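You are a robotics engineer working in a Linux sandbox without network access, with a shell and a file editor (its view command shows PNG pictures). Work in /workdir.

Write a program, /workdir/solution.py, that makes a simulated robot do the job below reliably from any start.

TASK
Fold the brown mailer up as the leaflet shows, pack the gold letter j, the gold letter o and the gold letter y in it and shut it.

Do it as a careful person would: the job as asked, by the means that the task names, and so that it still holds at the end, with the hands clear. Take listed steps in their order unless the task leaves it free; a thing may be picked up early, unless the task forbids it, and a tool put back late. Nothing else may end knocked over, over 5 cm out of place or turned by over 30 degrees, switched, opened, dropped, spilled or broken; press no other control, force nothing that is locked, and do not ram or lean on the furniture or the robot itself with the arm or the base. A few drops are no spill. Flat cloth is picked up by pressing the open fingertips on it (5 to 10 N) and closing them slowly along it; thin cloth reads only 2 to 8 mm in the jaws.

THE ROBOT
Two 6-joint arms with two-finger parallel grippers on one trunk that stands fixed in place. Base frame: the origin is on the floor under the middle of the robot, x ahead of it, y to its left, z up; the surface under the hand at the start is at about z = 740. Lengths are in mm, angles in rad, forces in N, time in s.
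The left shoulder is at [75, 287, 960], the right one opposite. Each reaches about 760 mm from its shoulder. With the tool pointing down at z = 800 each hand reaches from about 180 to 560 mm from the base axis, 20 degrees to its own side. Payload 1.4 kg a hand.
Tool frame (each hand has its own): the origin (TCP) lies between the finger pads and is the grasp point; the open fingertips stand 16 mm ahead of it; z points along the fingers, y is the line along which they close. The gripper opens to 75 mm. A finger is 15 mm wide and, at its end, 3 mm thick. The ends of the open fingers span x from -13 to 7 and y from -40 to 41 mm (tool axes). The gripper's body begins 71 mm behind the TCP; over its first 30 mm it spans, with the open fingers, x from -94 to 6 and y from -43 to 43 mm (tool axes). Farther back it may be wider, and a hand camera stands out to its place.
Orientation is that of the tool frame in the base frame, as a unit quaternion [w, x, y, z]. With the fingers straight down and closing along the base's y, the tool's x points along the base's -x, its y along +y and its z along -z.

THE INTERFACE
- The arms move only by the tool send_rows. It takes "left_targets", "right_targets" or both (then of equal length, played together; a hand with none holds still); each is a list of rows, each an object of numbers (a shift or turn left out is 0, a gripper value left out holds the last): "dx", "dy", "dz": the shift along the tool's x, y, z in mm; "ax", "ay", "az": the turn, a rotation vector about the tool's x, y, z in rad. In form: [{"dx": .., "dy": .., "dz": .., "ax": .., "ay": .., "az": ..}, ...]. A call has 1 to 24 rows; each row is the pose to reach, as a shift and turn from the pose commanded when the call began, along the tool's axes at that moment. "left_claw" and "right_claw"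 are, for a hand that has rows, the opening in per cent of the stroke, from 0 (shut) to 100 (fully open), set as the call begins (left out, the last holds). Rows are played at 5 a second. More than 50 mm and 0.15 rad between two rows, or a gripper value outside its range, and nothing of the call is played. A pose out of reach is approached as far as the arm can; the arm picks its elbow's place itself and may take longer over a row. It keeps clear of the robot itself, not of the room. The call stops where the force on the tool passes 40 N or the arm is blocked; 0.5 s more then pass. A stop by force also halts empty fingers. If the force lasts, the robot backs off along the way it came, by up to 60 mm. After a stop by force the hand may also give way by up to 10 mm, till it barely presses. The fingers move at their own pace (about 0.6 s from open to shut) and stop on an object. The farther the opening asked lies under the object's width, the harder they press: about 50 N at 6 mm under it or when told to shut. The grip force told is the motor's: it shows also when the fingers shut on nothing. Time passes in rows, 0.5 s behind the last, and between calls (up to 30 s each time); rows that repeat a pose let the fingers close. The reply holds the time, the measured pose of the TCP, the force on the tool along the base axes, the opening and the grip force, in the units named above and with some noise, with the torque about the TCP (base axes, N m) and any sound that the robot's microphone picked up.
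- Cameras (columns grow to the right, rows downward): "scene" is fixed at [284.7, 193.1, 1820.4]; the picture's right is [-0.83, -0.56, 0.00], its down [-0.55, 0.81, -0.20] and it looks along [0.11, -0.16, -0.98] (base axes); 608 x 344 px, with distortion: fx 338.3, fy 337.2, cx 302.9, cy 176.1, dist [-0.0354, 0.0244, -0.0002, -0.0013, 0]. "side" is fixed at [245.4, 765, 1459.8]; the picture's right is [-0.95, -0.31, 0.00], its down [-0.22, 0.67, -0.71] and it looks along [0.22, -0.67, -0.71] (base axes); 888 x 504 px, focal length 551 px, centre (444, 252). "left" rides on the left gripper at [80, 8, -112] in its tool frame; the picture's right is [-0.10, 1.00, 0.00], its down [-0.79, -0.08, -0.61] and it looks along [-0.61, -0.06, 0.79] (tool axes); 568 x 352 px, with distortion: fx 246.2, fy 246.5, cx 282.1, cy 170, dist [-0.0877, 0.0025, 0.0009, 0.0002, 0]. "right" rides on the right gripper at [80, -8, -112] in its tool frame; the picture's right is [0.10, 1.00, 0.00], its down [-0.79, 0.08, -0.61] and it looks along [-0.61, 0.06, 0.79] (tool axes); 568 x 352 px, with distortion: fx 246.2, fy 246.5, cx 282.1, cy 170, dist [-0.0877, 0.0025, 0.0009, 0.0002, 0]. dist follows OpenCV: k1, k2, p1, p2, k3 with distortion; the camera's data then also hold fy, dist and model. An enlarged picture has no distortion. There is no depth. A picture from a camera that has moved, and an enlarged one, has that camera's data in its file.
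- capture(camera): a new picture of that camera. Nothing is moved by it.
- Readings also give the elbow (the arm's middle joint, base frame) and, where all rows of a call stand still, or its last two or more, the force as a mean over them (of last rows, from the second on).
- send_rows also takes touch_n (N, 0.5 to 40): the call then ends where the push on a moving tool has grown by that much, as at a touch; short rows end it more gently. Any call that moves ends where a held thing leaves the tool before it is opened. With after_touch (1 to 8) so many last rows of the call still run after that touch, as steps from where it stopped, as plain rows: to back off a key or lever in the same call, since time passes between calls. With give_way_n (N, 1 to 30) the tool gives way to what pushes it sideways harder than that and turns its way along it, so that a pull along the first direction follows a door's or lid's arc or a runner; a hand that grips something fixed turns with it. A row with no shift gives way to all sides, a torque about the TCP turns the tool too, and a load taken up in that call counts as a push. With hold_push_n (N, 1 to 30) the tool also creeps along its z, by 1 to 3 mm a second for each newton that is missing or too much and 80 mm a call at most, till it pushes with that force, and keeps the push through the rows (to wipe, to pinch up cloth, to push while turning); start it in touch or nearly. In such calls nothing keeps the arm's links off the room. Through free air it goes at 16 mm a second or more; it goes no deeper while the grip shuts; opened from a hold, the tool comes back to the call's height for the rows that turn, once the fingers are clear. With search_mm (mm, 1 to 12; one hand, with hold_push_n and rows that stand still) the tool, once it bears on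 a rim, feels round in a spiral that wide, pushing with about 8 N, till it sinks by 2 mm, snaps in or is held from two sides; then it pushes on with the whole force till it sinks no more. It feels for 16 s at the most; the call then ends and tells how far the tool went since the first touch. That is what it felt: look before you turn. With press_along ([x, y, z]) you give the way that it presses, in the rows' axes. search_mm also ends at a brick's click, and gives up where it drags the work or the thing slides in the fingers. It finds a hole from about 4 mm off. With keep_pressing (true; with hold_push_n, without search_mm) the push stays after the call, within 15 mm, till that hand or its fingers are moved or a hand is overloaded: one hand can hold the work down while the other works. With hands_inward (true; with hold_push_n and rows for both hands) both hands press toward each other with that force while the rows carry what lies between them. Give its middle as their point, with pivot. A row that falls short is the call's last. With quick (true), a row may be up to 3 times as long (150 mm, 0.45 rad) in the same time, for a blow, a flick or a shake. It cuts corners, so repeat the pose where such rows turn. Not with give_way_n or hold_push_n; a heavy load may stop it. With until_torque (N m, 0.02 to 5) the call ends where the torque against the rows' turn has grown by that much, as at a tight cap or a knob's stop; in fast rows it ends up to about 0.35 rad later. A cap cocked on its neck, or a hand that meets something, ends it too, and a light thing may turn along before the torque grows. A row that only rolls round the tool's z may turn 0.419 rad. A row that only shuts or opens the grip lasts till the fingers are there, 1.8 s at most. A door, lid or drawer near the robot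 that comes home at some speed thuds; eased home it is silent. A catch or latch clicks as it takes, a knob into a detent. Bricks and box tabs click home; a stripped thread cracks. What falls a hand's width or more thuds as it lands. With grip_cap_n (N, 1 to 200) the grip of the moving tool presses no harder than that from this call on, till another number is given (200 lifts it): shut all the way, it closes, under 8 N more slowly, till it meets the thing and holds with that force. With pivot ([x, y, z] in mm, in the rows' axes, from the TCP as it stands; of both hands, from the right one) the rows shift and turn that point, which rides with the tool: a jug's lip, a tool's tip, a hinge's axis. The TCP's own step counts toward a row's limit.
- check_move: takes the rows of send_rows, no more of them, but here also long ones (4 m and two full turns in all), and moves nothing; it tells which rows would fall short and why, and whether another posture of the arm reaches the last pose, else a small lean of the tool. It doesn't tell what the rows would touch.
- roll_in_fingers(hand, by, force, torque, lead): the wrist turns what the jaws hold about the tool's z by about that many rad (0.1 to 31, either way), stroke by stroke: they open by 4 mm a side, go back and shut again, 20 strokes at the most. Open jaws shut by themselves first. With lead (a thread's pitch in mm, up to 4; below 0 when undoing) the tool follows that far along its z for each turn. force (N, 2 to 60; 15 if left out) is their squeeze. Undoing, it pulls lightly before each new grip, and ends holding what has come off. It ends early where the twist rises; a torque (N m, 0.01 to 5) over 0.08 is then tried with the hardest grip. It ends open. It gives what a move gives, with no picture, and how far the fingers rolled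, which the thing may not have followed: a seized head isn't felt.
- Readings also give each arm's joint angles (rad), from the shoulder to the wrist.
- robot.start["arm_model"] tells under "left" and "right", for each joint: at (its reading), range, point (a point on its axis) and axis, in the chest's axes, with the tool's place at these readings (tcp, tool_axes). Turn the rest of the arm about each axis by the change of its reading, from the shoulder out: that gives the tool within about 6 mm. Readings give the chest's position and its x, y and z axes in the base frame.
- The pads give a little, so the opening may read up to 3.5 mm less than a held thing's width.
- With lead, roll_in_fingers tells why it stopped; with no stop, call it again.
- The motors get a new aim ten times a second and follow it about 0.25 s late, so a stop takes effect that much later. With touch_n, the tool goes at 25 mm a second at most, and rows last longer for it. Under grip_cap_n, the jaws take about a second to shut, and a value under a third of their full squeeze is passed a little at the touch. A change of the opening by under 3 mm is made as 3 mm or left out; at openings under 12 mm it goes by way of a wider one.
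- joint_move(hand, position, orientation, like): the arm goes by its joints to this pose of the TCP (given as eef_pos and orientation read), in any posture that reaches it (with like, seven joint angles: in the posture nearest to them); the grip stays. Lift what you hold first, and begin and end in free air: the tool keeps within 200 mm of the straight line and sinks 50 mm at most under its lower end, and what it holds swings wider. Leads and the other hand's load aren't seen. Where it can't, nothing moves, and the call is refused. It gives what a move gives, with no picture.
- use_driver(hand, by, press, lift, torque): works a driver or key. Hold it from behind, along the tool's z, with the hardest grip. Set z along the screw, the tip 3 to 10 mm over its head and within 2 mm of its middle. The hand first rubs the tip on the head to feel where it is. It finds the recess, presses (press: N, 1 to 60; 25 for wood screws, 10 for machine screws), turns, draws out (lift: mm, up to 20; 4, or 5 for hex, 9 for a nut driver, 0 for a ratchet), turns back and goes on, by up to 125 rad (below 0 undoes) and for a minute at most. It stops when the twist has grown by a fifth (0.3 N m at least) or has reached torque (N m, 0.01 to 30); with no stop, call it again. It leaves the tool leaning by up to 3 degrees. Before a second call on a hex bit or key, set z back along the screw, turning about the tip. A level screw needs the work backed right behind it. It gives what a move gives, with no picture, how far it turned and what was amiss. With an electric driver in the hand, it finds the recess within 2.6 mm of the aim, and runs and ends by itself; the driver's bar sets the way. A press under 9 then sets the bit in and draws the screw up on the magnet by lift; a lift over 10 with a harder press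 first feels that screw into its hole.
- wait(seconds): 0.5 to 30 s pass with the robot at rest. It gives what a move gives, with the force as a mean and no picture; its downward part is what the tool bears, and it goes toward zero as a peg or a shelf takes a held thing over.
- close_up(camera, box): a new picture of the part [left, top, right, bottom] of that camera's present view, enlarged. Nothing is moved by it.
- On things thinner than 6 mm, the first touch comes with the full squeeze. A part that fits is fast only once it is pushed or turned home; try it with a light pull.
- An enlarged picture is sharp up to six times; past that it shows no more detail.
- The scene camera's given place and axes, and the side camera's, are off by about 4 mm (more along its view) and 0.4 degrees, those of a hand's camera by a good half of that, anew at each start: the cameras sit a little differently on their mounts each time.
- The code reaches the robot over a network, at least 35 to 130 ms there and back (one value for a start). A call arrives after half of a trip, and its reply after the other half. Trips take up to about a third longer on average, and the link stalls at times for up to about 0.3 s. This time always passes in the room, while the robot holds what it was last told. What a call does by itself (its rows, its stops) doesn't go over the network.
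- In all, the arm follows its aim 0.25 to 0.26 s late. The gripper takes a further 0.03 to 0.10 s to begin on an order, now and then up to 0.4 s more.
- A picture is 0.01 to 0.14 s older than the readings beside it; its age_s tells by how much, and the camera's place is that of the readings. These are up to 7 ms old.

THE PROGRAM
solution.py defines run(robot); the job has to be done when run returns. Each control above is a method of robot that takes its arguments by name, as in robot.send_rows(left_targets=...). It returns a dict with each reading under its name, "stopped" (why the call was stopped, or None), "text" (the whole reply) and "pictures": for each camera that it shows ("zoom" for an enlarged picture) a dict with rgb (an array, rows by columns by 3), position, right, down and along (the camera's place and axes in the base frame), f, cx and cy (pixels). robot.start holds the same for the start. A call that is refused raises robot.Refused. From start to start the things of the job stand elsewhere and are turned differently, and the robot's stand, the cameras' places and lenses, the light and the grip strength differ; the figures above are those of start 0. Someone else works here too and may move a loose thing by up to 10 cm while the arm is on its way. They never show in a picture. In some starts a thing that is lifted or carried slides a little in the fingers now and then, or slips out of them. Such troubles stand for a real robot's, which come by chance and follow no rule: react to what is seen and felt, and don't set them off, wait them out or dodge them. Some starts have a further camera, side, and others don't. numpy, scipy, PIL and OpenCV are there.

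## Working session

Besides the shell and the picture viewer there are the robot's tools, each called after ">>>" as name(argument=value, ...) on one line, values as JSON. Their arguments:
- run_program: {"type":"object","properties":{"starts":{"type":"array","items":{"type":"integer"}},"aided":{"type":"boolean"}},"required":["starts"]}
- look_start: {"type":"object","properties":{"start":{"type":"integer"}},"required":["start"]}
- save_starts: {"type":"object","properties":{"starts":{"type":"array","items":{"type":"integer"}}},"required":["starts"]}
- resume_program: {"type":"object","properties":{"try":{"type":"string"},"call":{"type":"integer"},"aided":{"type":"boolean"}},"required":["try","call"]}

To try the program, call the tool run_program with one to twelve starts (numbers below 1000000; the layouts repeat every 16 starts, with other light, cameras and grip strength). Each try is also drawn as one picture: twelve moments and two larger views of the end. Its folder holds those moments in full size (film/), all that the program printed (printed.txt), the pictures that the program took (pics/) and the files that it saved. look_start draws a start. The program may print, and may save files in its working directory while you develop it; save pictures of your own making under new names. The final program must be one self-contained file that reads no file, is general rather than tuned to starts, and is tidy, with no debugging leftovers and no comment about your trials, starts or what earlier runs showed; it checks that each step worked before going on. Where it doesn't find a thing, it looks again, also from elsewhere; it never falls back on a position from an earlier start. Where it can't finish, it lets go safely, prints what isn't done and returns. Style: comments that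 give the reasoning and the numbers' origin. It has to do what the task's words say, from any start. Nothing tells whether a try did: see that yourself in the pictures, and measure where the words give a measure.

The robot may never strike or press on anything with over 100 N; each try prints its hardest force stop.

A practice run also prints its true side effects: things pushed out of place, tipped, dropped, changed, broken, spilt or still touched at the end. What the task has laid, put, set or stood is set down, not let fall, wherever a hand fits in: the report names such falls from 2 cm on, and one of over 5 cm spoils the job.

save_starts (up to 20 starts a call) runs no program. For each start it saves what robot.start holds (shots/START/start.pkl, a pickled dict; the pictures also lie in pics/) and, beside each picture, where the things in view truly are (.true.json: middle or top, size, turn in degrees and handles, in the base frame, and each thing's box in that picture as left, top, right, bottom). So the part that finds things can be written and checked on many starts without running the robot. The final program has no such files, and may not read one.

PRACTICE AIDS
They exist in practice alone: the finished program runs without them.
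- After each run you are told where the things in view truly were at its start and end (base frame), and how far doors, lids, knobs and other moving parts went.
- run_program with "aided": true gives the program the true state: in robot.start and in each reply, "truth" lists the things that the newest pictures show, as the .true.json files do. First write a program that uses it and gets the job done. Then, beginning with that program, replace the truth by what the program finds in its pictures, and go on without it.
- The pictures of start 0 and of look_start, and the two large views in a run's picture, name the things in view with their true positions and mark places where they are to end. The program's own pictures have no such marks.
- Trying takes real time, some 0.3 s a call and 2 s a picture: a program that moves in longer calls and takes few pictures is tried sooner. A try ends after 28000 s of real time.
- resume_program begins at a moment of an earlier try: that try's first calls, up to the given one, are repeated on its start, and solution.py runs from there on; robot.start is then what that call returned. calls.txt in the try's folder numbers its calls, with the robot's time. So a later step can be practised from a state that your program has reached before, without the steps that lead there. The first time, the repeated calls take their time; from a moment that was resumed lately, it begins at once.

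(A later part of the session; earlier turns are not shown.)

```bash
cd /workdir/dev; cat k6_work.py k7_look.py
```

```text
from k5_letters import *  # DEV

U, V = np.array([1.0, 0, 0]), np.array([0, 1.0, 0])


def up(tool, height):
    return shifted(tool, [0, 0, height])


def crease_turn(name, degrees):
    """The motion that turns a panel about its crease, with its parent lying flat."""
    _, point, axis, _ = PANELS[name]
    return hinge(np.array([*point, CARD / 2]), (*axis, 0), degrees * DEG)


def lid_places(lid, tuck):
    """Poses of the lid and the tuck on the folded box."""
    places = panel_poses({"back": 90, "lid": lid, "tuck": tuck})
    return places["lid"], places["tuck"]


def parking_place(arm):
    return pose([170, 540 * arm.side, 1000], attitude(50 * arm.side))


class Moving:
    """Motions of the hands, given in the mailer's frame."""

    def __init__(self, robot):
        self.robot, self.hands = robot, Hands(robot)
        self.left, self.right = self.hands.left, self.hands.right
        self.box = station(400, 50, 0)     # the middle of the table, till the mailer has been found
        self.angles = {}                   # of the creases that have been folded, in degrees
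        self.note = lambda *a, **k: None  # DEV

    def go(self, arm, tools, speed=100.0, jaws=None, **options):
        tools = tools if isinstance(tools, list) else [tools]
        self.hands.move(arm, [self.box @ tool for tool in tools], speed, jaws, **options)

    def where(self, arm):
        return inv(self.box) @ arm.tool

    def bearing(self, arm, tool, newtons, point=None, sideways=(0, 0, 0)):
        """The pose to command so that the hand stays at tool and bears down with that force."""
        tool = self.box @ tool
        point = apply(tool, [0, 0, FINGERTIP]) if point is None else apply(self.box, point)
        return inv(self.box) @ pressed(arm.side, tool, newtons * self.box[:3, :3] @ (np.array([0, 0, -1]) + sideways), point)

    def clearance(self, arm, tool, opening, load):
        """Distance from the hand at tool to the raised panels and to the other hand."""
        other = self.hands.other(arm)
        points = apply(tool, np.r_[hand_points(opening), load])
        to_hand = cKDTree(apply(self.where(other), hand_points(other.width))).query(points)[0].min() - 6
        return min(card_clearance(points, self.angles), to_hand, points[:, 2].min(),
                   wrist_clearance(tool, self.where(other)) + 10)

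    def travel(self, arm, tool, jaws=None, load=np.zeros((0, 3)), speed=220):
        """Through free air, by the first of some ways round that keeps the hand 15 mm off everything,
        or, near the ends, no closer than it is there.  The jaws shut on leaving, or open on arrival."""
        start = inv(self.box) @ arm.aim
        ends = [(end[:3, 3], self.clearance(arm, end, arm.width, load) - 3) for end in (start, tool)]

        def spare(place):
            wanted = min(15, *(room + 0.15 * np.linalg.norm(place[:3, 3] - at) for at, room in ends))
            return self.clearance(arm, place, arm.width, load) - wanted

        detours = [(0, 0, 0), (0, 0, 40), (0, 80, 0), (0, 0, 90), (0, 100, 50), (-60, 0, 50), (0, 190, 0), (-60, 130, 60),
                   (0, 0, 150), (0, 190, 90), (-60, 260, 40)]
        offsets = [np.multiply(detour, [1, arm.side, 1]) for detour in detours]
        ways = []
        for i, k in sorted(itertools.product(range(len(offsets)), repeat=2), key=sum):
            stops = [self.box @ t for t in (start, shifted(start, offsets[i]), shifted(tool, offsets[k]), tool)]
            if min(arm.margin(stop) for stop in stops[1:3]) < min(0.03, arm.margin(stops[0]), arm.margin(stops[3])):
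                continue
            path = stops[:2] + arm.swing_path(*stops[1:3]) + stops[3:]
            ways.append((min(spare(inv(self.box) @ between(a, b, share)) for a, b in zip(path, path[1:])
                             for share in np.linspace(0, 1, int(np.linalg.norm(a[:3, 3] - b[:3, 3]) / 14) + 2)[1:]), path))
            if ways[-1][0] >= 0:
                break
        room, path = max(ways, key=lambda way: way[0])
        self.note("travel", room=room, a=ends[0][1], b=ends[1][1], tried=len(ways))  # DEV
        shutting = jaws is not None and jaws < arm.width
        self.hands.move(arm, path[1:], speed, **({"jaws": jaws, "grip_cap_n": 200} if shutting else {}))
        if arm.adrift:
            self.hands.jump(arm, path[-1])
        if jaws is not None and not shutting:
            self.go(arm, tool, jaws=jaws, grip_cap_n=200)

    def park(self, *arms):
        """Beside the table, where the scene camera sees past the arm."""
        for arm in arms:
            if gap(arm.aim, parking_place(arm)) > 40:
                self.travel(arm, inv(self.box) @ parking_place(arm))

    def lift_off(self, arm, height=90):
        """Straight up.  Where that is beyond the wrist's travel, the fingers lean away from the shoulder."""
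        here = self.where(arm)
        goal, axis = up(here, height), unit(np.cross(here[:3, 3] - apply(inv(self.box), arm_root(arm.side)), [0, 0, 1]))

        def plan(lean):
            return [hinge(goal[:3, 3], axis, lean * DEG) @ goal]

        self.go(arm, [up(here, 4)] + plan(self.choose(arm, (0, 6, 12, 18, 26, 34), plan, 0.03)), 150)

    def retreat(self):
        """Ease every push, let go, and rise over the flaps, which may spring up to 160 mm, before going aside."""
        for arm in (self.left, self.right):
            if gap(arm.aim, parking_place(arm)) > 40:
                with contextlib.suppress(Setback):
                    self.go(arm, self.where(arm), 60)
                    self.go(arm, self.where(arm), jaws=arm.width + 20 * (arm.width > 1), grip_cap_n=200, rest=2)
                    self.go(arm, up(self.where(arm), 30), 20)      # walls that spring open at once tip the mailer over
                    self.lift_off(arm, max(200 - self.where(arm)[2, 3], 50))
        for arm in (self.left, self.right):
            try:
                self.park(arm)
            except Setback:
                self.hands.jump(arm, parking_place(arm))

    def choose(self, arm, choices, plan, enough=0.15):
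        """The first choice whose poses all leave the arm some room, or else the one that leaves most."""
        other = self.hands.other(arm).aim
        best = (-np.inf, None)
        for choice in choices:
            room = min(min(arm.margin(self.box @ tool), wrist_clearance(self.box @ tool, other) / 150)
                       for tool in plan(choice))
            best = max(best, (room, choice), key=lambda entry: entry[0])
            if room > enough:
                break
        return best[1]
from k6_work import *  # DEV

BOARD = TABLE + 9      # top of the board that the letters lie on


def better(fit, bolder):
    """A flap's end can stand in for the mailer's, so a fit that departs further from what was expected
    counts only where it meets clearly more of the rim."""
    return bolder if bolder.share > fit.share + 0.05 else fit


class Looking(Moving):
    """Keeps track of the mailer with the scene camera, and uses the hands' cameras from nearby."""

    def __init__(self, robot):
        super().__init__(robot)
        self.scene_error = np.eye(4)       # from the scene camera's stated pose to its fitted one
        self.casts = {name: colour_cast(robot.start["pictures"][name], name != "scene") for name in ("scene", "left", "right")}
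        self.locked = set()                # panels that the tabs hold at right angles

    def scene_photo(self, points=None):
        """The whole scene, or the part with these points enlarged."""
        if points is None:
            picture = self.robot.capture(camera="scene")["pictures"]["scene"]
        else:
            whole = self.robot.start["pictures"]["scene"]
            at = Photo(whole, self.scene_error @ camera_pose(whole), self.casts["scene"]).pixels(points)
            size = np.array(whole["rgb"].shape[1::-1])
            box = np.r_[np.clip(at.min(0) - 14, 0, size - 28), np.clip(at.max(0) + 14, 28, size)]
            picture = self.robot.close_up(camera="scene", box=box.tolist())["pictures"]["zoom"]
        photo = Photo(picture, self.scene_error @ camera_pose(picture), self.casts["scene"])
        for arm in (self.left, self.right):
            photo.hide(arm_parts(arm.side, arm.read, arm.tool, arm.width))
        return photo

    def hand_photo(self, arm):
        self.hands.take(self.robot.wait(seconds=0.5))      # pictures are up to 0.14 s older than their pose
        picture = self.robot.capture(camera=arm.hand)["pictures"][arm.hand]
        photo = Photo(picture, arm.camera(picture), self.casts[arm.hand])
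        photo.hide(finger_parts(arm.tool, arm.width))
        return photo

    def overviews(self):
        """Photos of the table with the arms parked: the scene camera's, and if need be each hand's from above."""
        self.park(self.left, self.right)
        yield self.scene_photo()
        for arm in (self.right, self.left):
            self.travel(arm, inv(self.box) @ pose([300, 200 * arm.side, 1010], attitude(0, 14)), jaws=75)
            photo = self.hand_photo(arm)
            self.park(arm)
            yield photo

    def fit_mailer(self, box, names=(), spreads=(ON_TABLE,)):
        """Fit to a close-up of the place box.  The named panels may be at any angle."""
        angles = dict(self.angles)
        states = (angles, {**angles, **dict.fromkeys(names, 0)})
        photo = self.scene_photo(np.concatenate([faces[0] for state in states for faces in edge_points(box, state)]))

        def fit(box):
            play = dict.fromkeys(("lid", "tuck", ("wing", 1), ("wing", -1)), 3) if angles.get("back", 0) > 45 else {}
            play.update({name: 1.5 if name in self.locked else 6 for name in angles})
            best = Fit(photo, box, angles, spreads[0], play)
            for spread in spreads[1:] * int(best.share < 0.96):
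                best = better(best, Fit(photo, box, angles, spread, play))
            return best

        if names:
            box = fit(box).box
            for name in names + names[:-1]:
                angles[name] = panel_angle(photo, box, angles, name, range(0, 105, 4))
        return fit(box)

    def find_mailer(self, names=(), spread=ON_TABLE, turns=range(-44, 45, 4)):
        for photo in self.overviews():
            fit = self.fit_mailer(search_mailer(photo, self.box, self.angles, 300, turns), names, [spread])
            if fit.share > 0.7:
                return fit
        raise Unfinished("the mailer cannot be made out")

    def settle(self, fit):
        """Take the fitted place as the mailer's.  Gives how far that is from where it was thought to be."""
        before, self.box = self.box, station(*fit.box[:2, 3], heading_of(fit.box))
        self.note("look", fit=fit, before=before)  # DEV
        return gap(before, self.box)

    def with_walls(self, names):
        walls = ("back", "front", ("outer", 1), ("outer", -1))
        return names + tuple(name for name in walls if name in self.angles and name not in names)

    def look(self, *names):
        """Follow the mailer, and the named panels, with the hands where they are.
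        A good fit meets over nine tenths of the rim.  Panels are asked for only while a hand holds the mailer."""
        fit = self.fit_mailer(self.box, names, [IN_PLACE] if names else [IN_PLACE, ON_TABLE])
        if fit.share < 0.8:      # a wall or flap may stand otherwise than was thought
            fit = better(fit, self.fit_mailer(self.box, self.with_walls(names), [IN_PLACE]))
        if fit.share < 0.8:      # or the mailer may lie elsewhere
            elsewhere = search_mailer(self.scene_photo(), self.box, self.angles, 130, range(-44, 45, 4))
            fit = better(fit, self.fit_mailer(elsewhere, names))
        expect(fit.share > 0.55, "the mailer does not look as it should")
        self.angles.update({name: fit.angles[name] for name in names})
        return self.settle(fit)

    def survey(self, *names):
        """With the arms out of the way, measure the angles of the named panels."""
        self.park(self.right, self.left)
        fit = self.fit_mailer(self.box, names)
        if fit.share < 0.75:
            fit = self.find_mailer(self.with_walls(names))
        self.settle(fit)
        self.angles.update({name: fit.angles[name] for name in names})
        self.note("survey", *names)  # DEV

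    def approach(self, arm, tool, jaws=None):
        """To a pose near the mailer, which may have been shifted meanwhile."""
        self.travel(arm, tool, jaws)
        shift = self.look()
        if shift > 30:
            raise Setback("the mailer has been moved")
        if shift > 4:
            self.go(arm, tool)

    def calibration_views(self, arm):
        """Seven poses that show much of the blank from 265 mm, and differ as widely as can be in the joints."""
        photo = self.hand_photo(arm)
        edges = np.concatenate([faces[1] for faces in edge_points(self.box, {})])
        views = []
        for heading, lean, bank, u, v in itertools.product((-70, -45, -20, 5, 25), (-15, 0, 15, 30), (-15, 0, 15),
                                                           (0, 50, 100, 150), (-50, 30, 110, 190)):
            axes = attitude(heading * arm.side, lean, bank * arm.side)
            eye = apply(self.box, [u, v * arm.side, 0]) - 265 * axes @ [-0.35, 0, 0.94]
            tool = pose(eye - axes @ arm.mount[:3, 3], axes)
            # Nearer to the robot than x = 200, the beam that carries the arms hides the blank's front.
            if eye[0] > 200 and tool[2, 3] > TABLE + 85 and arm.margin(tool) > 0.12:
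                photo.camera = tool @ arm.mount
                seen = sample(photo.clear, photo.pixels(edges)).mean()
                views += [(seen, inverse(arm.side, tool)[0], tool)] * int(seen > 0.2)
        views = sorted(views, key=lambda view: -view[0])[:max(len(views) * 2 // 3, 12)]
        chosen = views[:1]
        while 0 < len(chosen) < 7:
            chosen.append(max(views, key=lambda view: min(np.linalg.norm(view[1] - other[1]) for other in chosen)))
        return [view[2] for view in chosen]

    def calibrate(self, arm):
        """Fit the arm's errors to its camera's views of the flat blank.  Gives whether that worked."""
        arm.sightings = []
        for tool in self.calibration_views(arm):
            with contextlib.suppress(Setback):      # a view from short of the pose serves as well
                self.travel(arm, inv(self.box) @ tool)
            photo = self.hand_photo(arm)
            fit = max((Fit(photo, guess, {}, IN_HAND)
                       for guess in (self.box, search_mailer(photo, self.box, {}, 60, range(-12, 13, 3)))),
                      key=lambda fit: fit.share)
            self.note("sighting", fit=fit, arm=arm)  # DEV
            if fit.share * fit.points > 55 and fit.share > 0.8:
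                arm.add_sighting(photo, self.box, fit)
        before = self.box
        self.survey()
        return len(arm.sightings) >= 5 and gap(before, self.box) < 3

    def find_letters(self, names):
        """The letters outside the mailer; looks from elsewhere till all of names are among them."""
        grid = level_grid(np.array([450, -50, BOARD + 12]), 480, 3)
        in_box = (np.abs(apply(inv(self.box), grid)[..., :2]) < [WALL_U + 5, SIDE_V + 5]).all(2)
        on_table = ~in_box & (np.abs(grid[..., 0] - 450) < 330)
        for by_hand, photo in enumerate(self.overviews()):
            gold = (sample(photo.gold, photo.pixels(grid)) > 0.5) & on_table
            _, labels, stats, _ = cv2.connectedComponentsWithStats(cv2.dilate(gold.astype(np.uint8), np.ones((3, 3))))
            areas = stats[:, cv2.CC_STAT_AREA] * 9      # a letter with its margin covers 1500 to 3000 square mm
            spots = [np.r_[grid[labels == k].mean(0)[:2], BOARD] for k in np.argsort(np.abs(areas - 2200))[:5]
                     if 700 < areas[k] < 9000]
            found = read_letters([(photo if by_hand else self.scene_photo(level_grid(spot, 45, 45).reshape(-1, 3)), spot)
                                  for spot in spots], 40, 0.7)
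            grey, clear = (sample(layer, photo.pixels(grid)) for layer in (photo.grey, photo.clear))
            for letter in found.values():      # the board is half as bright as the table, a shadow at least two thirds
                around = (np.abs(np.linalg.norm(grid - letter.place[:3, 3], axis=2) - 40) < 6) & (clear > 0.9)
                dark = np.mean(grey[around] < 0.62 * np.percentile(grey[on_table & (clear > 0.9)], 60)) if around.any() else 1
                letter.place[2, 3] = BOARD if dark > 0.1 else TABLE
                self.note("dark %.2f" % dark)  # DEV
            self.note("letters", found=found)  # DEV
            if all(name in found for name in names):
                break
        return found

    def see_letter(self, arm, letter):
        """Its place by the hand's camera, which leaves out most of the arm's errors."""
        seen = search_letter(self.hand_photo(arm), letter, 24, 24)
        self.note("seen", found={"b": seen}, arm=arm)  # DEV
        return seen

    def look_inside(self):
        """The letters on the mailer's floor, seen from over the left wall."""
        self.park(self.right)
        self.approach(self.left, pose([-12, -10, 178], attitude(-90, -10)), jaws=75)
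        photo = self.hand_photo(self.left)
        found = read_letters([(photo, apply(self.box, [0, v, CARD])) for v in (-50, 0, 50)], 36, 0.55)
        self.note("inside", found=found)  # DEV
        self.park(self.left)
        return found

    def seen_angles(self, arm, tool, names, most):
        """The angles of the named panels, up to most degrees, by the hand's camera from tool."""
        self.travel(arm, tool, jaws=75)
        photo = self.hand_photo(arm)
        self.park(arm)
        angles = dict(self.angles)
        for name in names:
            angles[name] = panel_angle(photo, self.box, angles, name, range(0, most + 1, 2))
        fit = Fit(photo, self.box, angles, NEAR_HAND, {"lid": 3, "tuck": 3, **dict.fromkeys(names, 6)})
        self.note("angles %s %s %.2f %d" % ([angles[n] for n in names], [round(fit.angles[n]) for n in names], fit.share, fit.points), "lid", "tuck", *names)  # DEV
        return {name: fit.angles[name] for name in names}
```

```bash
cd /workdir/dev; sed -n 1,240p k8_fold.py
```

```text
from k7_look import *  # DEV


def flap(side):
    return ("outer", side), ("rim", side), ("inner", side)


class Folding(Looking):
    """The folds.  Paths follow the panels' arcs about their creases."""

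    def hold_down(self, arm, point, banks=(40, 25, 10)):
        def plan(choice):
            tool = tip_at(point, attitude(0, choice[0], -arm.side * choice[1]), x=5 * np.sign(choice[0]))
            return [up(tool, 70), up(tool, 8), self.bearing(arm, up(tool, 2), 12)]

        path = plan(self.choose(arm, [(lean, bank) for bank in banks for lean in (10, 22, 34, 0, -12, 44)], plan))
        self.approach(arm, path[0], jaws=0)
        self.go(arm, path[1:])
        self.note("hold")  # DEV

    def straddle(self, name):
        """Lift a panel that lies flat.  One fingertip, the foot, stands on the card short of the crease; the other
        is closed against the panel's end, which then rises with it by friction as the hand turns about the foot."""
        arm, side = self.left, name[1]
        u, length, turn = {"back ear": (90, EAR_END - EAR_V, 45), "front ear": (-82, EAR_END - EAR_V, 45),
                           "inner": (-20 if side == 1 else 0, SIDE_END - INNER_V, 48)}[name[0]]
        end, opening = abs(PANELS[name][1][1]) + length, min(length + 12, 75)
        foot = np.array([u, side * (end - opening), CARD])

        def plan(lean, deeper=0.5, inward=4.0):
            """The foot bears 20 N, so that the 7.5 N of the jaws do not drag it along.  The arm adds some newtons
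            toward the panel's end, or its own friction would take most of the jaws' force away from there."""
            axes = attitude(0, lean, -side * np.degrees((CARD + deeper) / opening))
            tool = tip_at([u, side * end, -deeper], axes, x=6 * np.sign(lean), y=side * opening / 2)
            near = [shifted(tool, [0, side * out, z]) for out, z in ((12, 70), (12, 8), (12, -1), (-3, -1))]
            # The first degrees go slowly: the jaws take up their slack once the table no longer drags on the finger.
            turns = [(a, 20) for a in (0, 1, 2, 3, 4.5, 7, 15, 25, 35, turn)] + [(0.6 * turn, 7)]
            return near + [self.bearing(arm, hinge(foot, side * U, a * DEG) @ shifted(tool, -side * V), newtons, foot,
                                        -side * inward / 20 * V) for a, newtons in turns]

        lean = self.choose(arm, (15, 22, 30, 38, 8, 0, -8), plan)
        for deeper, inward in ((0.5, 4), (1.5, 6), (-0.3, 6)):
            path = plan(lean, deeper, inward)
            self.approach(arm, path[0], jaws=opening)
            self.reach(arm, path[1:4], 50)
            self.note("tips", name)  # DEV
            self.go(arm, path[4], 40)
            self.note("tips", name)  # DEV
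            self.go(arm, path[4], jaws=0, grip_cap_n=7.5, rest=1)
            self.note("tips", name)  # DEV
            self.go(arm, path[5:-1], 70)
            self.note("raised", name)  # DEV
            lifted = arm.width > 0.6 * length
            self.go(arm, path[-1] if lifted else up(self.where(arm), 10))
            self.go(arm, inv(self.box) @ arm.aim, jaws=75, grip_cap_n=200, rest=1)
            self.go(arm, [up(self.where(arm), 8), up(self.where(arm), 30)])
            if lifted:
                self.travel(arm, up(path[0], 15))
                self.angles[name] = 20
                return
        raise Setback("a panel's end slips from the finger")

    def fold_ear(self, arm, name):
        side = name[1]
        u = 88 if name[0] == "back ear" else -84

        def plan(choice):
            lean, bank, end_bank = choice

            def finger(angle, radius, below, up_finger=0):
                axes = attitude(0, lean, -side * np.interp(angle, (60, 130), (bank, end_bank)))
                point = apply(crease_turn(name, angle), [u, side * (EAR_V + radius), CARD / 2 - below])
                return tip_at(point + up_finger * axes[:, 2], axes)

            scoop = [finger(a, EAR_END - EAR_V, 0, 12) for a in (18, 27, 36, 45, 55)]
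            beside = shifted(scoop[0], [0, side * 18, 0])
            return ([up(beside, 70), beside] + scoop
                    + [finger(a, 45, 4.5) for a in (75, 100, 120, 140, 160, 172, 183, 160, 135, 110, 85, 70)]
                    + [up(finger(70, 52, 4.5), 50)])

        path = plan(self.choose(arm, [(lean, *banks) for banks in ((22, 0), (12, -10), (40, 40))
                                      for lean in (15, 25, 35, 5, -5)], plan))
        self.approach(arm, path[0], jaws=0)
        self.go(arm, path[1:7], 70)
        self.note("scooped", name)  # DEV
        self.go(arm, path[7:14], 80, rest=1)
        self.note("over", name)  # DEV
        self.go(arm, path[14:], 100)
        self.angles[name] = 89
        self.note("free", name)  # DEV

    def ear_grip(self, name, wall_angle, lean, reach=(44, 48)):
        """Tool pose with the jaws on a standing ear."""
        wall = PANELS[name][0]
        u = WALL_U + reach[0]
        point = apply(crease_turn(wall, wall_angle), [u if wall == "back" else -u, name[1] * EAR_V, reach[1]])
        return pose(point, attitude(0, lean))

    def slide(self, arm, tool, goal):
        """Carry the mailer over the table, gripped at tool, until its frame is at goal."""
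        start = self.box
        self.hands.move(arm, [between(start, goal, k) @ tool for k in np.linspace(0, 1, 6)[1:]], 70, rest=1)
        self.box = goal

    def pinch(self, arm, tool, above):
        self.approach(arm, above, jaws=34)
        self.go(arm, tool, 100)
        self.go(arm, tool, jaws=0, grip_cap_n=40, rest=1)
        self.note("pinch")  # DEV
        expect(arm.width > 1, "the fingers missed the card")

    def let_go(self, arm, height=75):
        self.go(arm, self.where(arm), jaws=30, grip_cap_n=200)
        self.lift_off(arm, height)

    def raise_wall(self, wall, enough, most):
        """Pinch the wall's left ear and turn the hand with it about the crease.  The wrist has 50 to 60 degrees
        for that; each stroke leaves the wall higher, and the last one keeps hold of it."""
        arm, way = self.left, 1 if wall == "back" else -1

        def turned(grip, start, end):
            """The crease's spring would lift the floor off the table, so the hand also bears down."""
            return [self.bearing(arm, crease_turn(wall, a - start) @ grip, np.interp(a, (15, 50), (0, 4)),
                                 np.array([way * WALL_U, EAR_V, 0])) for a in np.linspace(start, end, 6)]

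        def last_lean(angle):
            return np.interp(angle, (50, 90), (48, 56) if wall == "back" else (-44, -26))

        for _ in range(8):
            start = min(self.angles.get(wall, 0), most - 16)

            def plan(choice):
                lean, turn = choice
                grip = self.ear_grip((wall + " ear", 1), start, lean, (54, 34))
                above = pose(grip[:3, 3] + [0, 0, 50], attitude(0, lean + 8 * way))
                return [above] + [crease_turn(wall, a) @ grip for a in np.linspace(0, turn, 4)]

            choices = [(last_lean(start + turn) - way * (turn + spare), turn)
                       for turn in np.arange(min(most - start, 72), 15, -3) for spare in (0, 4, 8, 12)]
            lean, turn = self.choose(arm, choices, plan, 0.05)
            above, grip, *_, high = plan((lean, turn))
            self.pinch(arm, grip, above)
            self.go(arm, turned(grip, start, start + turn)[1:], 60, rest=1)
            expect(arm.width > 1, "the ear slipped from the fingers")
            top = self.angles[wall] = start + turn
            self.note("wall %d+%d lean %d" % (start, turn, lean), "box", wall, "lid", (wall + " ear", 1))  # DEV
            self.look(wall)
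            self.note("  seen %.0f" % self.angles[wall])  # DEV
            if self.angles[wall] < top - 6:      # the ear has turned in the fingers
                top = self.angles[wall]
            self.angles[wall] = top
            if top >= enough:
                return
            rest = self.angles[wall] = 0.6 * (top - 15) - (7 if wall == "back" else 1)
            self.go(arm, [crease_turn(wall, a - top) @ high for a in np.linspace(top, rest, 5)[1:]], 70)
            self.let_go(arm, 50)
        raise Setback(f"the {wall} wall could not be raised")

    def flap_point(self, side, angles, along, below):
        """A point on the side flap's inner wall, at a distance along it from its crease."""
        place = panel_poses(dict(zip((("outer", side), ("rim", side), ("inner", side)), angles)))["inner", side]
        return apply(place, [0, side * (INNER_V + along), CARD / 2 - below])

    def raise_flap(self, arm, peak):
        side = arm.side
        start, rest = self.angles.get(("outer", side), 0), 0.6 * (peak - 15) - 2

        def plan(lean):
            def finger(angles, along, below, up_finger=0):
                axes = attitude(0, lean, -side * 42)
                return tip_at(self.flap_point(side, angles, along, below) + up_finger * axes[:, 2], axes)

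            scoop = [finger(np.add(a, (start, 0, 0)), 70, 0, 14) for a in ((0, 0, 15), (3, 1, 20), (10, 4, 24), (20, 8, 28))]
            beside = shifted(scoop[0], [0, side * 28, 0])
            push = [finger((a, 8, 33), 55, 4.5) for a in np.linspace(start + 35, peak, 4)]
            back = [finger(a, 52, 4.5) for a in ((peak - 20, 10, 28), (rest + 3, 4, 22), (rest - 8, 0, 18))]
            return [up(beside, 70), beside] + scoop + push + back + [shifted(back[-1], [0, side * 45, 20]),
                                                                     shifted(back[-1], [0, side * 45, 80])]

        path = plan(self.choose(arm, (10, 20, 30, 0), plan))
        self.approach(arm, path[0], jaws=0)
        self.go(arm, path[1:6], 70)
        self.note("scooped", *[(n, side) for n in ("outer", "rim", "inner")])  # DEV
        self.go(arm, path[6:10], 90)
        self.note("flap up", "box", *[(n, side) for n in ("outer", "rim", "inner")])  # DEV
        self.go(arm, path[10:], 120)
        self.angles.update({("outer", side): rest, ("rim", side): 1, ("inner", side): 22})
        self.note("free", *[(n, side) for n in ("outer", "rim", "inner")])  # DEV

    def prop_walls(self):
        """The left hand raises each wall in turn; the right hand's fingers take it over, lying across its ear."""
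        holder, helper = self.right, self.left
        axes = attitude(-90, -38)
        edge = np.array([-27, 0, -1])

        def finger(angle, tilt, newtons):
            spot = apply(crease_turn("front", angle), [-WALL_U - 70.9, -EAR_V, 29])
            tool = hinge(spot, V, -tilt * DEG) @ pose(spot - axes @ (edge + [0, -33.5, 0]), axes)
            return self.bearing(holder, tool, newtons, spot + [0 if tilt else 33, 0, 0], 0.15 * U if tilt else 0 * U)

        def check_hold(tilt):
            expect(gap(self.where(holder), finger(90, tilt, 0), 0) < 18, "a wall has slipped from under the finger")

        self.raise_wall("front", 85, 92)
        angle = self.angles["front"]
        self.travel(holder, up(finger(angle, 10, 0), 45), jaws=62)
        self.go(holder, [up(finger(angle, 10, 0), 10), finger(angle, 10, 4), finger(90, 10, 12)], 50, rest=1)
        self.note("front held", "box", "front", ("front ear", -1))  # DEV
        self.let_go(helper, 50)
        self.go(holder, finger(92, 10, 12), 40, rest=1)
        self.angles["front"] = 90
        self.note("front up %.0f" % gap(self.where(holder), finger(90, 10, 0), 0), "box", "front", ("front ear", -1))  # DEV
        check_hold(10)
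        self.raise_wall("back", 85, 89)      # past 90 degrees, the lid's wing stands in the side flap's way
        self.go(holder, shifted(finger(92, 0, 18), -2 * U), 30, rest=1)
        for _ in range(3):
            for _ in range(2):      # the hand settles on both ears alike when it is commanded from where it has got to
                here = self.where(holder)
                self.go(holder, self.bearing(holder, here, 20, apply(here, edge) - 3 * U), 30, rest=1)
            self.note("both held %.0f" % gap(self.where(holder), finger(90, 0, 0), 0), "box", "front", "back", ("front ear", -1), ("back ear", -1))  # DEV
            self.let_go(helper, 100)
            self.go(helper, shifted(self.where(helper), [0, 150, 15]), 150)
            self.note("helper off", "box", "front", "back", "lid", ("front ear", 1), ("back ear", 1))  # DEV
            check_hold(0)
            self.look("back", "front")
            self.note("  seen %.0f %.0f" % (self.angles["front"], self.angles["back"]))  # DEV
            lower = min(("front", "back"), key=self.angles.get)
            if self.angles[lower] > 78:      # else the ear would stand higher than the rim that is to cover it
                return
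            self.raise_wall(lower, 85, 89)
        raise Setback("the walls do not stay up")

    def wall_grip(self, side):
        """Tool pose with the jaws deep over a side wall."""
        return tip_at([-18, side * 95, 22], attitude(0, 16))

    def roll_flap(self, arm):
        """One fingertip raises the outer wall and then wipes the rest of the flap over its top.  Rim and inner wall
        yield at nearly the same moment, to about 7 N at 25 mm.  Nearer, the fingertip catches in a crease;
        farther off, or sliding toward the creases, it bends the inner wall's alone."""
```

```bash
cd /workdir/dev; sed -n 241,470p k8_fold.py
```

```text
        side, rest = arm.side, self.angles["outer", arm.side]
        top = np.array([-22, side * SIDE_V, 76.5])

        def finger(spot, opening, bank, lean=16):
            return tip_at(spot, attitude(0, lean, -side * bank), y=-side * (opening / 2 + 1.5))

        def on_flap(angles, along, *hand):
            return finger(self.flap_point(side, angles, along, 1.5) + top[0] * U, *hand)

        def plan(lean):
            bank = min(62 - 0.4 * rest, 54)
            under = [on_flap((rest + a, 1, 21), along, 6, bank, lean)
                     for a, along in ((max(-18, 4 - rest), 78), (max(-8, 7 - rest), 52), (3, 20), (9, -8))]
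            rise = [on_flap((a, 0, 0), -16, 6, np.interp(a, (45, 88), (bank, 28)), np.interp(a, (56, 75), (lean, 16)))
                    for a in np.linspace(rest + 14, 90, 5)]
            return [shifted(under[0], [0, side * 22, z]) for z in (100, 0)] + under + rise

        path = plan(self.choose(arm, (16, 8, 2), plan, 0.1))
        self.approach(arm, path[0], jaws=6)
        self.go(arm, path[1:], 80)
        self.note("up", "box", *flap(side))  # DEV
        expect(gap(self.where(arm), path[-1], 0) < 20, "the flap does not come up")
        self.angles.update(dict(zip(flap(side), (90, 45, 45))))
        self.go(arm, [on_flap((90, 1, 21), -6, 44, 26)] * 3 + [on_flap((88, 0, 20), 22, 44, 24)], 50, jaws=44, rest=1)
        slack, angle = np.zeros(3), 0
        for _ in range(16):
            tip = (apply(self.where(arm), [0, -side * 23.5, FINGERTIP]) - top) * [0, -side, 1]
            radius, reached = np.linalg.norm(tip), np.degrees(np.arctan2(tip[1], tip[2]))
            self.note(" r %.1f phi %.0f" % (radius, reached), *flap(side))  # DEV
            if angle > 132:
                return
            angle = np.clip(reached + np.interp(radius, (16, 22), (6, 25)), 5, 138)
            turn = rx(side * angle * DEG)
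            spot = top + turn @ [0, 0, np.clip(radius + 2.5, 25, 26 + angle / 10)]
            bank = np.interp(angle, (24, 57, 97, 138), (24, 20, 20, 14))
            newtons = np.interp(angle, (5, 24, 57, 97, 138), (1, 3, 6, 6, 4))
            slack = self.follow(arm, [(finger(spot, 44, bank), newtons * turn @ [0, -side, 0.45], spot, None)], slack=slack)
        raise Setback("the flap does not roll over")

    def palm(self, arm, side, height, bank=0, newtons=0):
        """The pose with the jaws over a side wall and the palm so high over its rim.  With newtons, the pose
        to command for that press; the soft arm presses harder on a line that slants away from its shoulder."""
        tool = hinge(np.array([0, side * 95, 48]), U, side * bank * DEG) @ tip_at([17, side * 95, 15.5 + height], attitude(0, 32))
        spot = np.array([-32, side * 95, 79])
        slant = (spot - apply(inv(self.box), arm_root(arm.side))) * [1, 1, 0] / 1400
        return self.bearing(arm, tool, newtons, spot, slant)

    def press_rim(self, arm, side, bank, newtons, speed=40, **options):
        with contextlib.suppress(Setback):      # the jolt as the tabs snap in may pass the robot's force limit
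            self.go(arm, self.palm(arm, side, -3, bank, newtons), speed, **{"rest": 1, **options})
        self.note("seat b%d N%d j%s" % (bank, newtons, options.get("jaws", "")), side)  # DEV

    def press_home(self, side):
        """The tabs click before they are right home.  The left arm, whose shoulder is nearer, can press hardest."""
        for bank in (5, -2, 4):
            self.press_rim(self.left, side, bank, 31)

    def seat_tabs(self, arm):
        """The jaws clamp the double wall, 9 mm thick, which brings the tabs over their slots.  The palm presses on
        the rim, and the banked hand keeps the inner wall's foot in place while the jaws let it slide down."""
        side = arm.side
        self.go(arm, self.palm(arm, side, 7), 60, jaws=40, grip_cap_n=200, rest=1)
        for newtons in (21, 24, 26, 26):
            self.go(arm, self.palm(arm, side, 6), 40, jaws=14, rest=2)
            expect(gap(self.where(arm), self.palm(arm, side, 6), 0) < 22, "the hand does not get over the wall")
            self.go(arm, self.palm(arm, side, 4), 40, jaws=0, rest=3)
            expect(arm.width > 5, "the wall is not between the fingers")
            self.press_rim(arm, side, 0, 12)
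            self.press_rim(arm, side, 14, newtons)
            self.press_rim(arm, side, 14, newtons, jaws=13, rest=2)
            for bank in (9, 5, 2):
                if self.hands.clicks < 2:
                    self.press_rim(arm, side, bank, newtons, 25)
            self.press_rim(arm, side, 2, newtons, jaws=17, rest=2)
            if self.hands.clicks >= 2:
                return
        raise Setback("the tabs did not click")

    def roll_in(self, arm):
        if self.angles["outer", arm.side] < 75:
            self.roll_flap(arm)
        else:
            self.approach(arm, self.palm(arm, arm.side, 90), jaws=40)
        self.keep("roll%d" % arm.side)  # DEV
        self.seat_tabs(arm)
        self.angles.update(dict.fromkeys(flap(arm.side), 90))

    def hold_wall(self, goal):
        """The left hand takes the mailer by its finished wall and slides it to goal."""
        grip = self.wall_grip(1)
        self.approach(self.left, up(grip, 90), jaws=34)
        self.go(self.left, grip, rest=1)
        self.go(self.left, grip, jaws=0, grip_cap_n=40, rest=2)
        self.note("wall held", "box")  # DEV
        expect(5 < self.left.width < 15, "the fingers missed the wall")
        self.look()
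        self.slide(self.left, self.where(self.left), goal)

    def leave_wall(self, arm, side):
        self.go(arm, self.where(arm), 60)
        self.go(arm, self.where(arm), jaws=26, grip_cap_n=200, rest=1)
        grip = shifted(self.wall_grip(side), V * (apply(self.where(arm), [0, 0, -20])[1] - side * 95))
        self.go(arm, grip, 50)
        self.go(arm, up(grip, 90), 150)

    def lid_path(self, side):
        """From before the upright lid, past the tuck's side edge, to where the jaws lie on the lid itself."""
        return [tip_at([u, side * v, z], attitude(-side * 90, lean, side * bank))
                for u, v, z, lean, bank in ((5, 128, 215, 42, 12), (WALL_U, 108, 212, 42, 8), (WALL_U, 70, 198, 45, 3),
                                            (WALL_U, 52, 181, 45, 0))]

    def hold_lid(self, arm):
        path = self.lid_path(arm.side)
        self.approach(arm, path[0], jaws=44)
        self.go(arm, path[1:], 120)
        self.go(arm, path[-1], jaws=0, grip_cap_n=40, rest=2)
        self.note("lid held", "box", "lid", "tuck")  # DEV
        expect(arm.width > 1, "the fingers missed the lid")

    def release_lid(self, arm):
        self.go(arm, self.where(arm), 60)
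        self.go(arm, self.where(arm), jaws=44, grip_cap_n=200, rest=1)
        self.go(arm, self.lid_path(arm.side)[::-1], 150)

    def fold_wing(self, arm):
        """The shut fingers push the wing over to 165 degrees, from where it springs back to a right angle.
        Its crease takes about 4 N at 46 mm."""
        side = arm.side

        def finger(bank, angle, gap=0.0, newtons=0.0):
            axes = attitude(0, np.interp(angle, (0, 80, 165), (0, 12, 56)), -side * bank)
            place = panel_poses({"back": 90, ("wing", side): angle})["wing", side]
            normal = -place[:3, 2]
            spot = apply(place, [LID_U + 68, side * (WING_V + 46), -gap])
            return tip_at(spot + normal * (np.abs(normal @ axes[:, :2]) @ [6.5, 3]), axes), -newtons * normal, spot, None

        def plan(bank):
            behind = finger(bank, 0, 14)[0]
            back = [finger(bank, a)[0] for a in (176, 160, 140, 120, 100, 80)]
            return ([shifted(finger(bank, 60)[0], [35, side * 90, 20]), shifted(behind, [0, side * 45, 10]), behind]
                    + back + [shifted(back[-1], [-10, side * 70, 15])])

        bank = self.choose(arm, (45, 55, 35, 25), plan)
        path = plan(bank)
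        self.approach(arm, path[0], jaws=0)
        self.go(arm, path[1:3], 120)
        slack = self.follow(arm, [finger(bank, a, 0, n) for a, n in ((5, 1), (30, 3), (55, 4), (80, 4))], 80)
        self.note("wing 80 %s" % slack.round(), "box", "lid", ("wing", side))  # DEV
        peak = 182 if ("wing", side) in self.angles else 169      # farther for a wing that has stayed short before
        slack = self.follow(arm, [finger(bank, a, 0, 4) for a in (105, 130, 152, peak, peak)], 80, slack)
        self.note("wing over %s" % slack.round(), "box", "lid", ("wing", side))  # DEV
        self.go(arm, path[4:], 100)
        self.angles["wing", side] = 89
        self.note("free", "box", "lid", ("wing", side))  # DEV

    def crease_tuck(self, arm):
        grip = tip_at([WALL_U, arm.side * 58, 233], attitude(-arm.side * 90, 70))

        def turned(lid, tuck, newtons):
            place = lid_places(lid, tuck)[1]
            return self.bearing(arm, place @ inv(lid_places(0, 0)[1]) @ grip, newtons, apply(place, [TUCK_U, 0, 0]))

        self.go(arm, self.where(arm), jaws=24, grip_cap_n=200, rest=1)
        self.go(arm, grip)
        self.go(arm, grip, jaws=0, grip_cap_n=40, rest=2)
        self.angles["tuck"] = 46
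        with contextlib.suppress(Setback):      # a tuck that is a few degrees short serves as well
            self.go(arm, [turned(-4 * k, 102 * k, 6) for k in np.linspace(0, 1, 9)], 60, rest=1)
        self.note("tuck", "box", "lid", "tuck")  # DEV
        self.go(arm, [turned(-3, 85, 5), turned(-2, 65, 4), turned(0, 46, 0)], 90, rest=1)
        self.go(arm, self.where(arm), jaws=30, grip_cap_n=200, rest=1)
        self.go(arm, shifted(self.where(arm), [0, arm.side * 60, 10]), 100)
        self.note("free", "box", "lid", "tuck")  # DEV

    def follow(self, arm, steps, speed=50.0, slack=np.zeros(3)):
        """steps: (tool, force on the work, its point, jaws).  What the hand falls short by is added to the next
        step, since the joints' friction and the card's stiffness are known only roughly."""
        for tool, force, point, jaws in steps:
            self.go(arm, shifted(self.bearing(arm, tool, 1, point, force + np.array([0, 0, 1])), slack), speed, jaws, rest=1)
            slack = np.clip(slack + 0.8 * (tool[:3, 3] - self.where(arm)[:3, 3]), -14, 14)
            if jaws: self.note("follow %s" % slack.round(), "box", "lid", "tuck")  # DEV
        return slack

    def reach(self, arm, tools, speed=90):
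        self.follow(arm, [(tool, np.zeros(3), None, None) for tool in tools], speed)

    def shut_lid(self, arm):
        def contacts(lid, tuck):
            on_lid, on_tuck = lid_places(lid, tuck)
            return apply(on_lid, [TUCK_U - 36, 0, 0]), apply(on_tuck, [TUCK_U + 42, 0, 0])

        def finger(spot, front, opening, tilt, newtons, slant):
            """The front (+1) or the rear (-1) fingertip at a spot."""
            tool = tip_at(spot, attitude(-arm.side * 90, 18, arm.side * tilt), x=7, y=-front * arm.side * opening / 2)
            return tool, newtons * np.array([np.sin(slant * DEG), 0, -np.cos(slant * DEG)]), spot, opening

        def astride(lid):
            rear, front = contacts(lid, 117)
            return finger(front, 1, np.linalg.norm(rear - front), np.degrees(np.arctan2(*(rear - front)[[2, 0]])), 4, 0)

        start = finger(contacts(0, self.angles["tuck"])[1], 1, 56, 14, 0, 0)[0]
        self.approach(arm, shifted(start, [0, arm.side * 110, 28]), jaws=56)
        self.go(arm, up(start, 28))
        slack = self.follow(arm, [(up(start, 8), np.zeros(3), None, None)])
        slack = self.follow(arm, [finger(contacts(lid, tuck)[1], 1, 56, *rest) for lid, tuck, *rest in (
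            (3, 60, 14, 1.5, 0), (9, 76, 10, 3, 3), (12, 92, 4, 4.5, 10), (12, 106, -3, 5, 14), (12, 115, -9, 5, 16))], slack=slack)
        slack = self.follow(arm, [astride(lid) for lid in (13, 24, 36, 48, 57, 63, 67, 67)], slack=slack)
        self.angles.update(lid=67, tuck=105)
        self.follow(arm, [finger(contacts(lid, 0)[0], -1, opening, tilt, newtons, lid - 85) for lid, opening, tilt, newtons in (
            (68, 49, 25, 4), (70, 70, 6, 5), (78, 70, 0, 6), (86, 70, 0, 7), (90, 70, 0, 14))], slack=slack)
        self.angles.update(lid=90, tuck=90)
        self.go(arm, [self.where(arm), up(self.where(arm), 15)], 25)
        self.lift_off(arm, 70)
        self.note("off", "box", "lid", "tuck")  # DEV

    def press_lid(self, arm):
        """For a lid whose tuck is in, but not right down."""
        tool = tip_at([-WALL_U + 25, 0, WALL_HEIGHT + CARD], attitude(0, 15))
        self.approach(arm, up(tool, 70), jaws=40)
        self.go(arm, [up(tool, 25), self.bearing(arm, tool, 18)], 40, rest=2)
        self.go(arm, [self.where(arm), up(self.where(arm), 15)], 25)
        self.lift_off(arm, 70)
```

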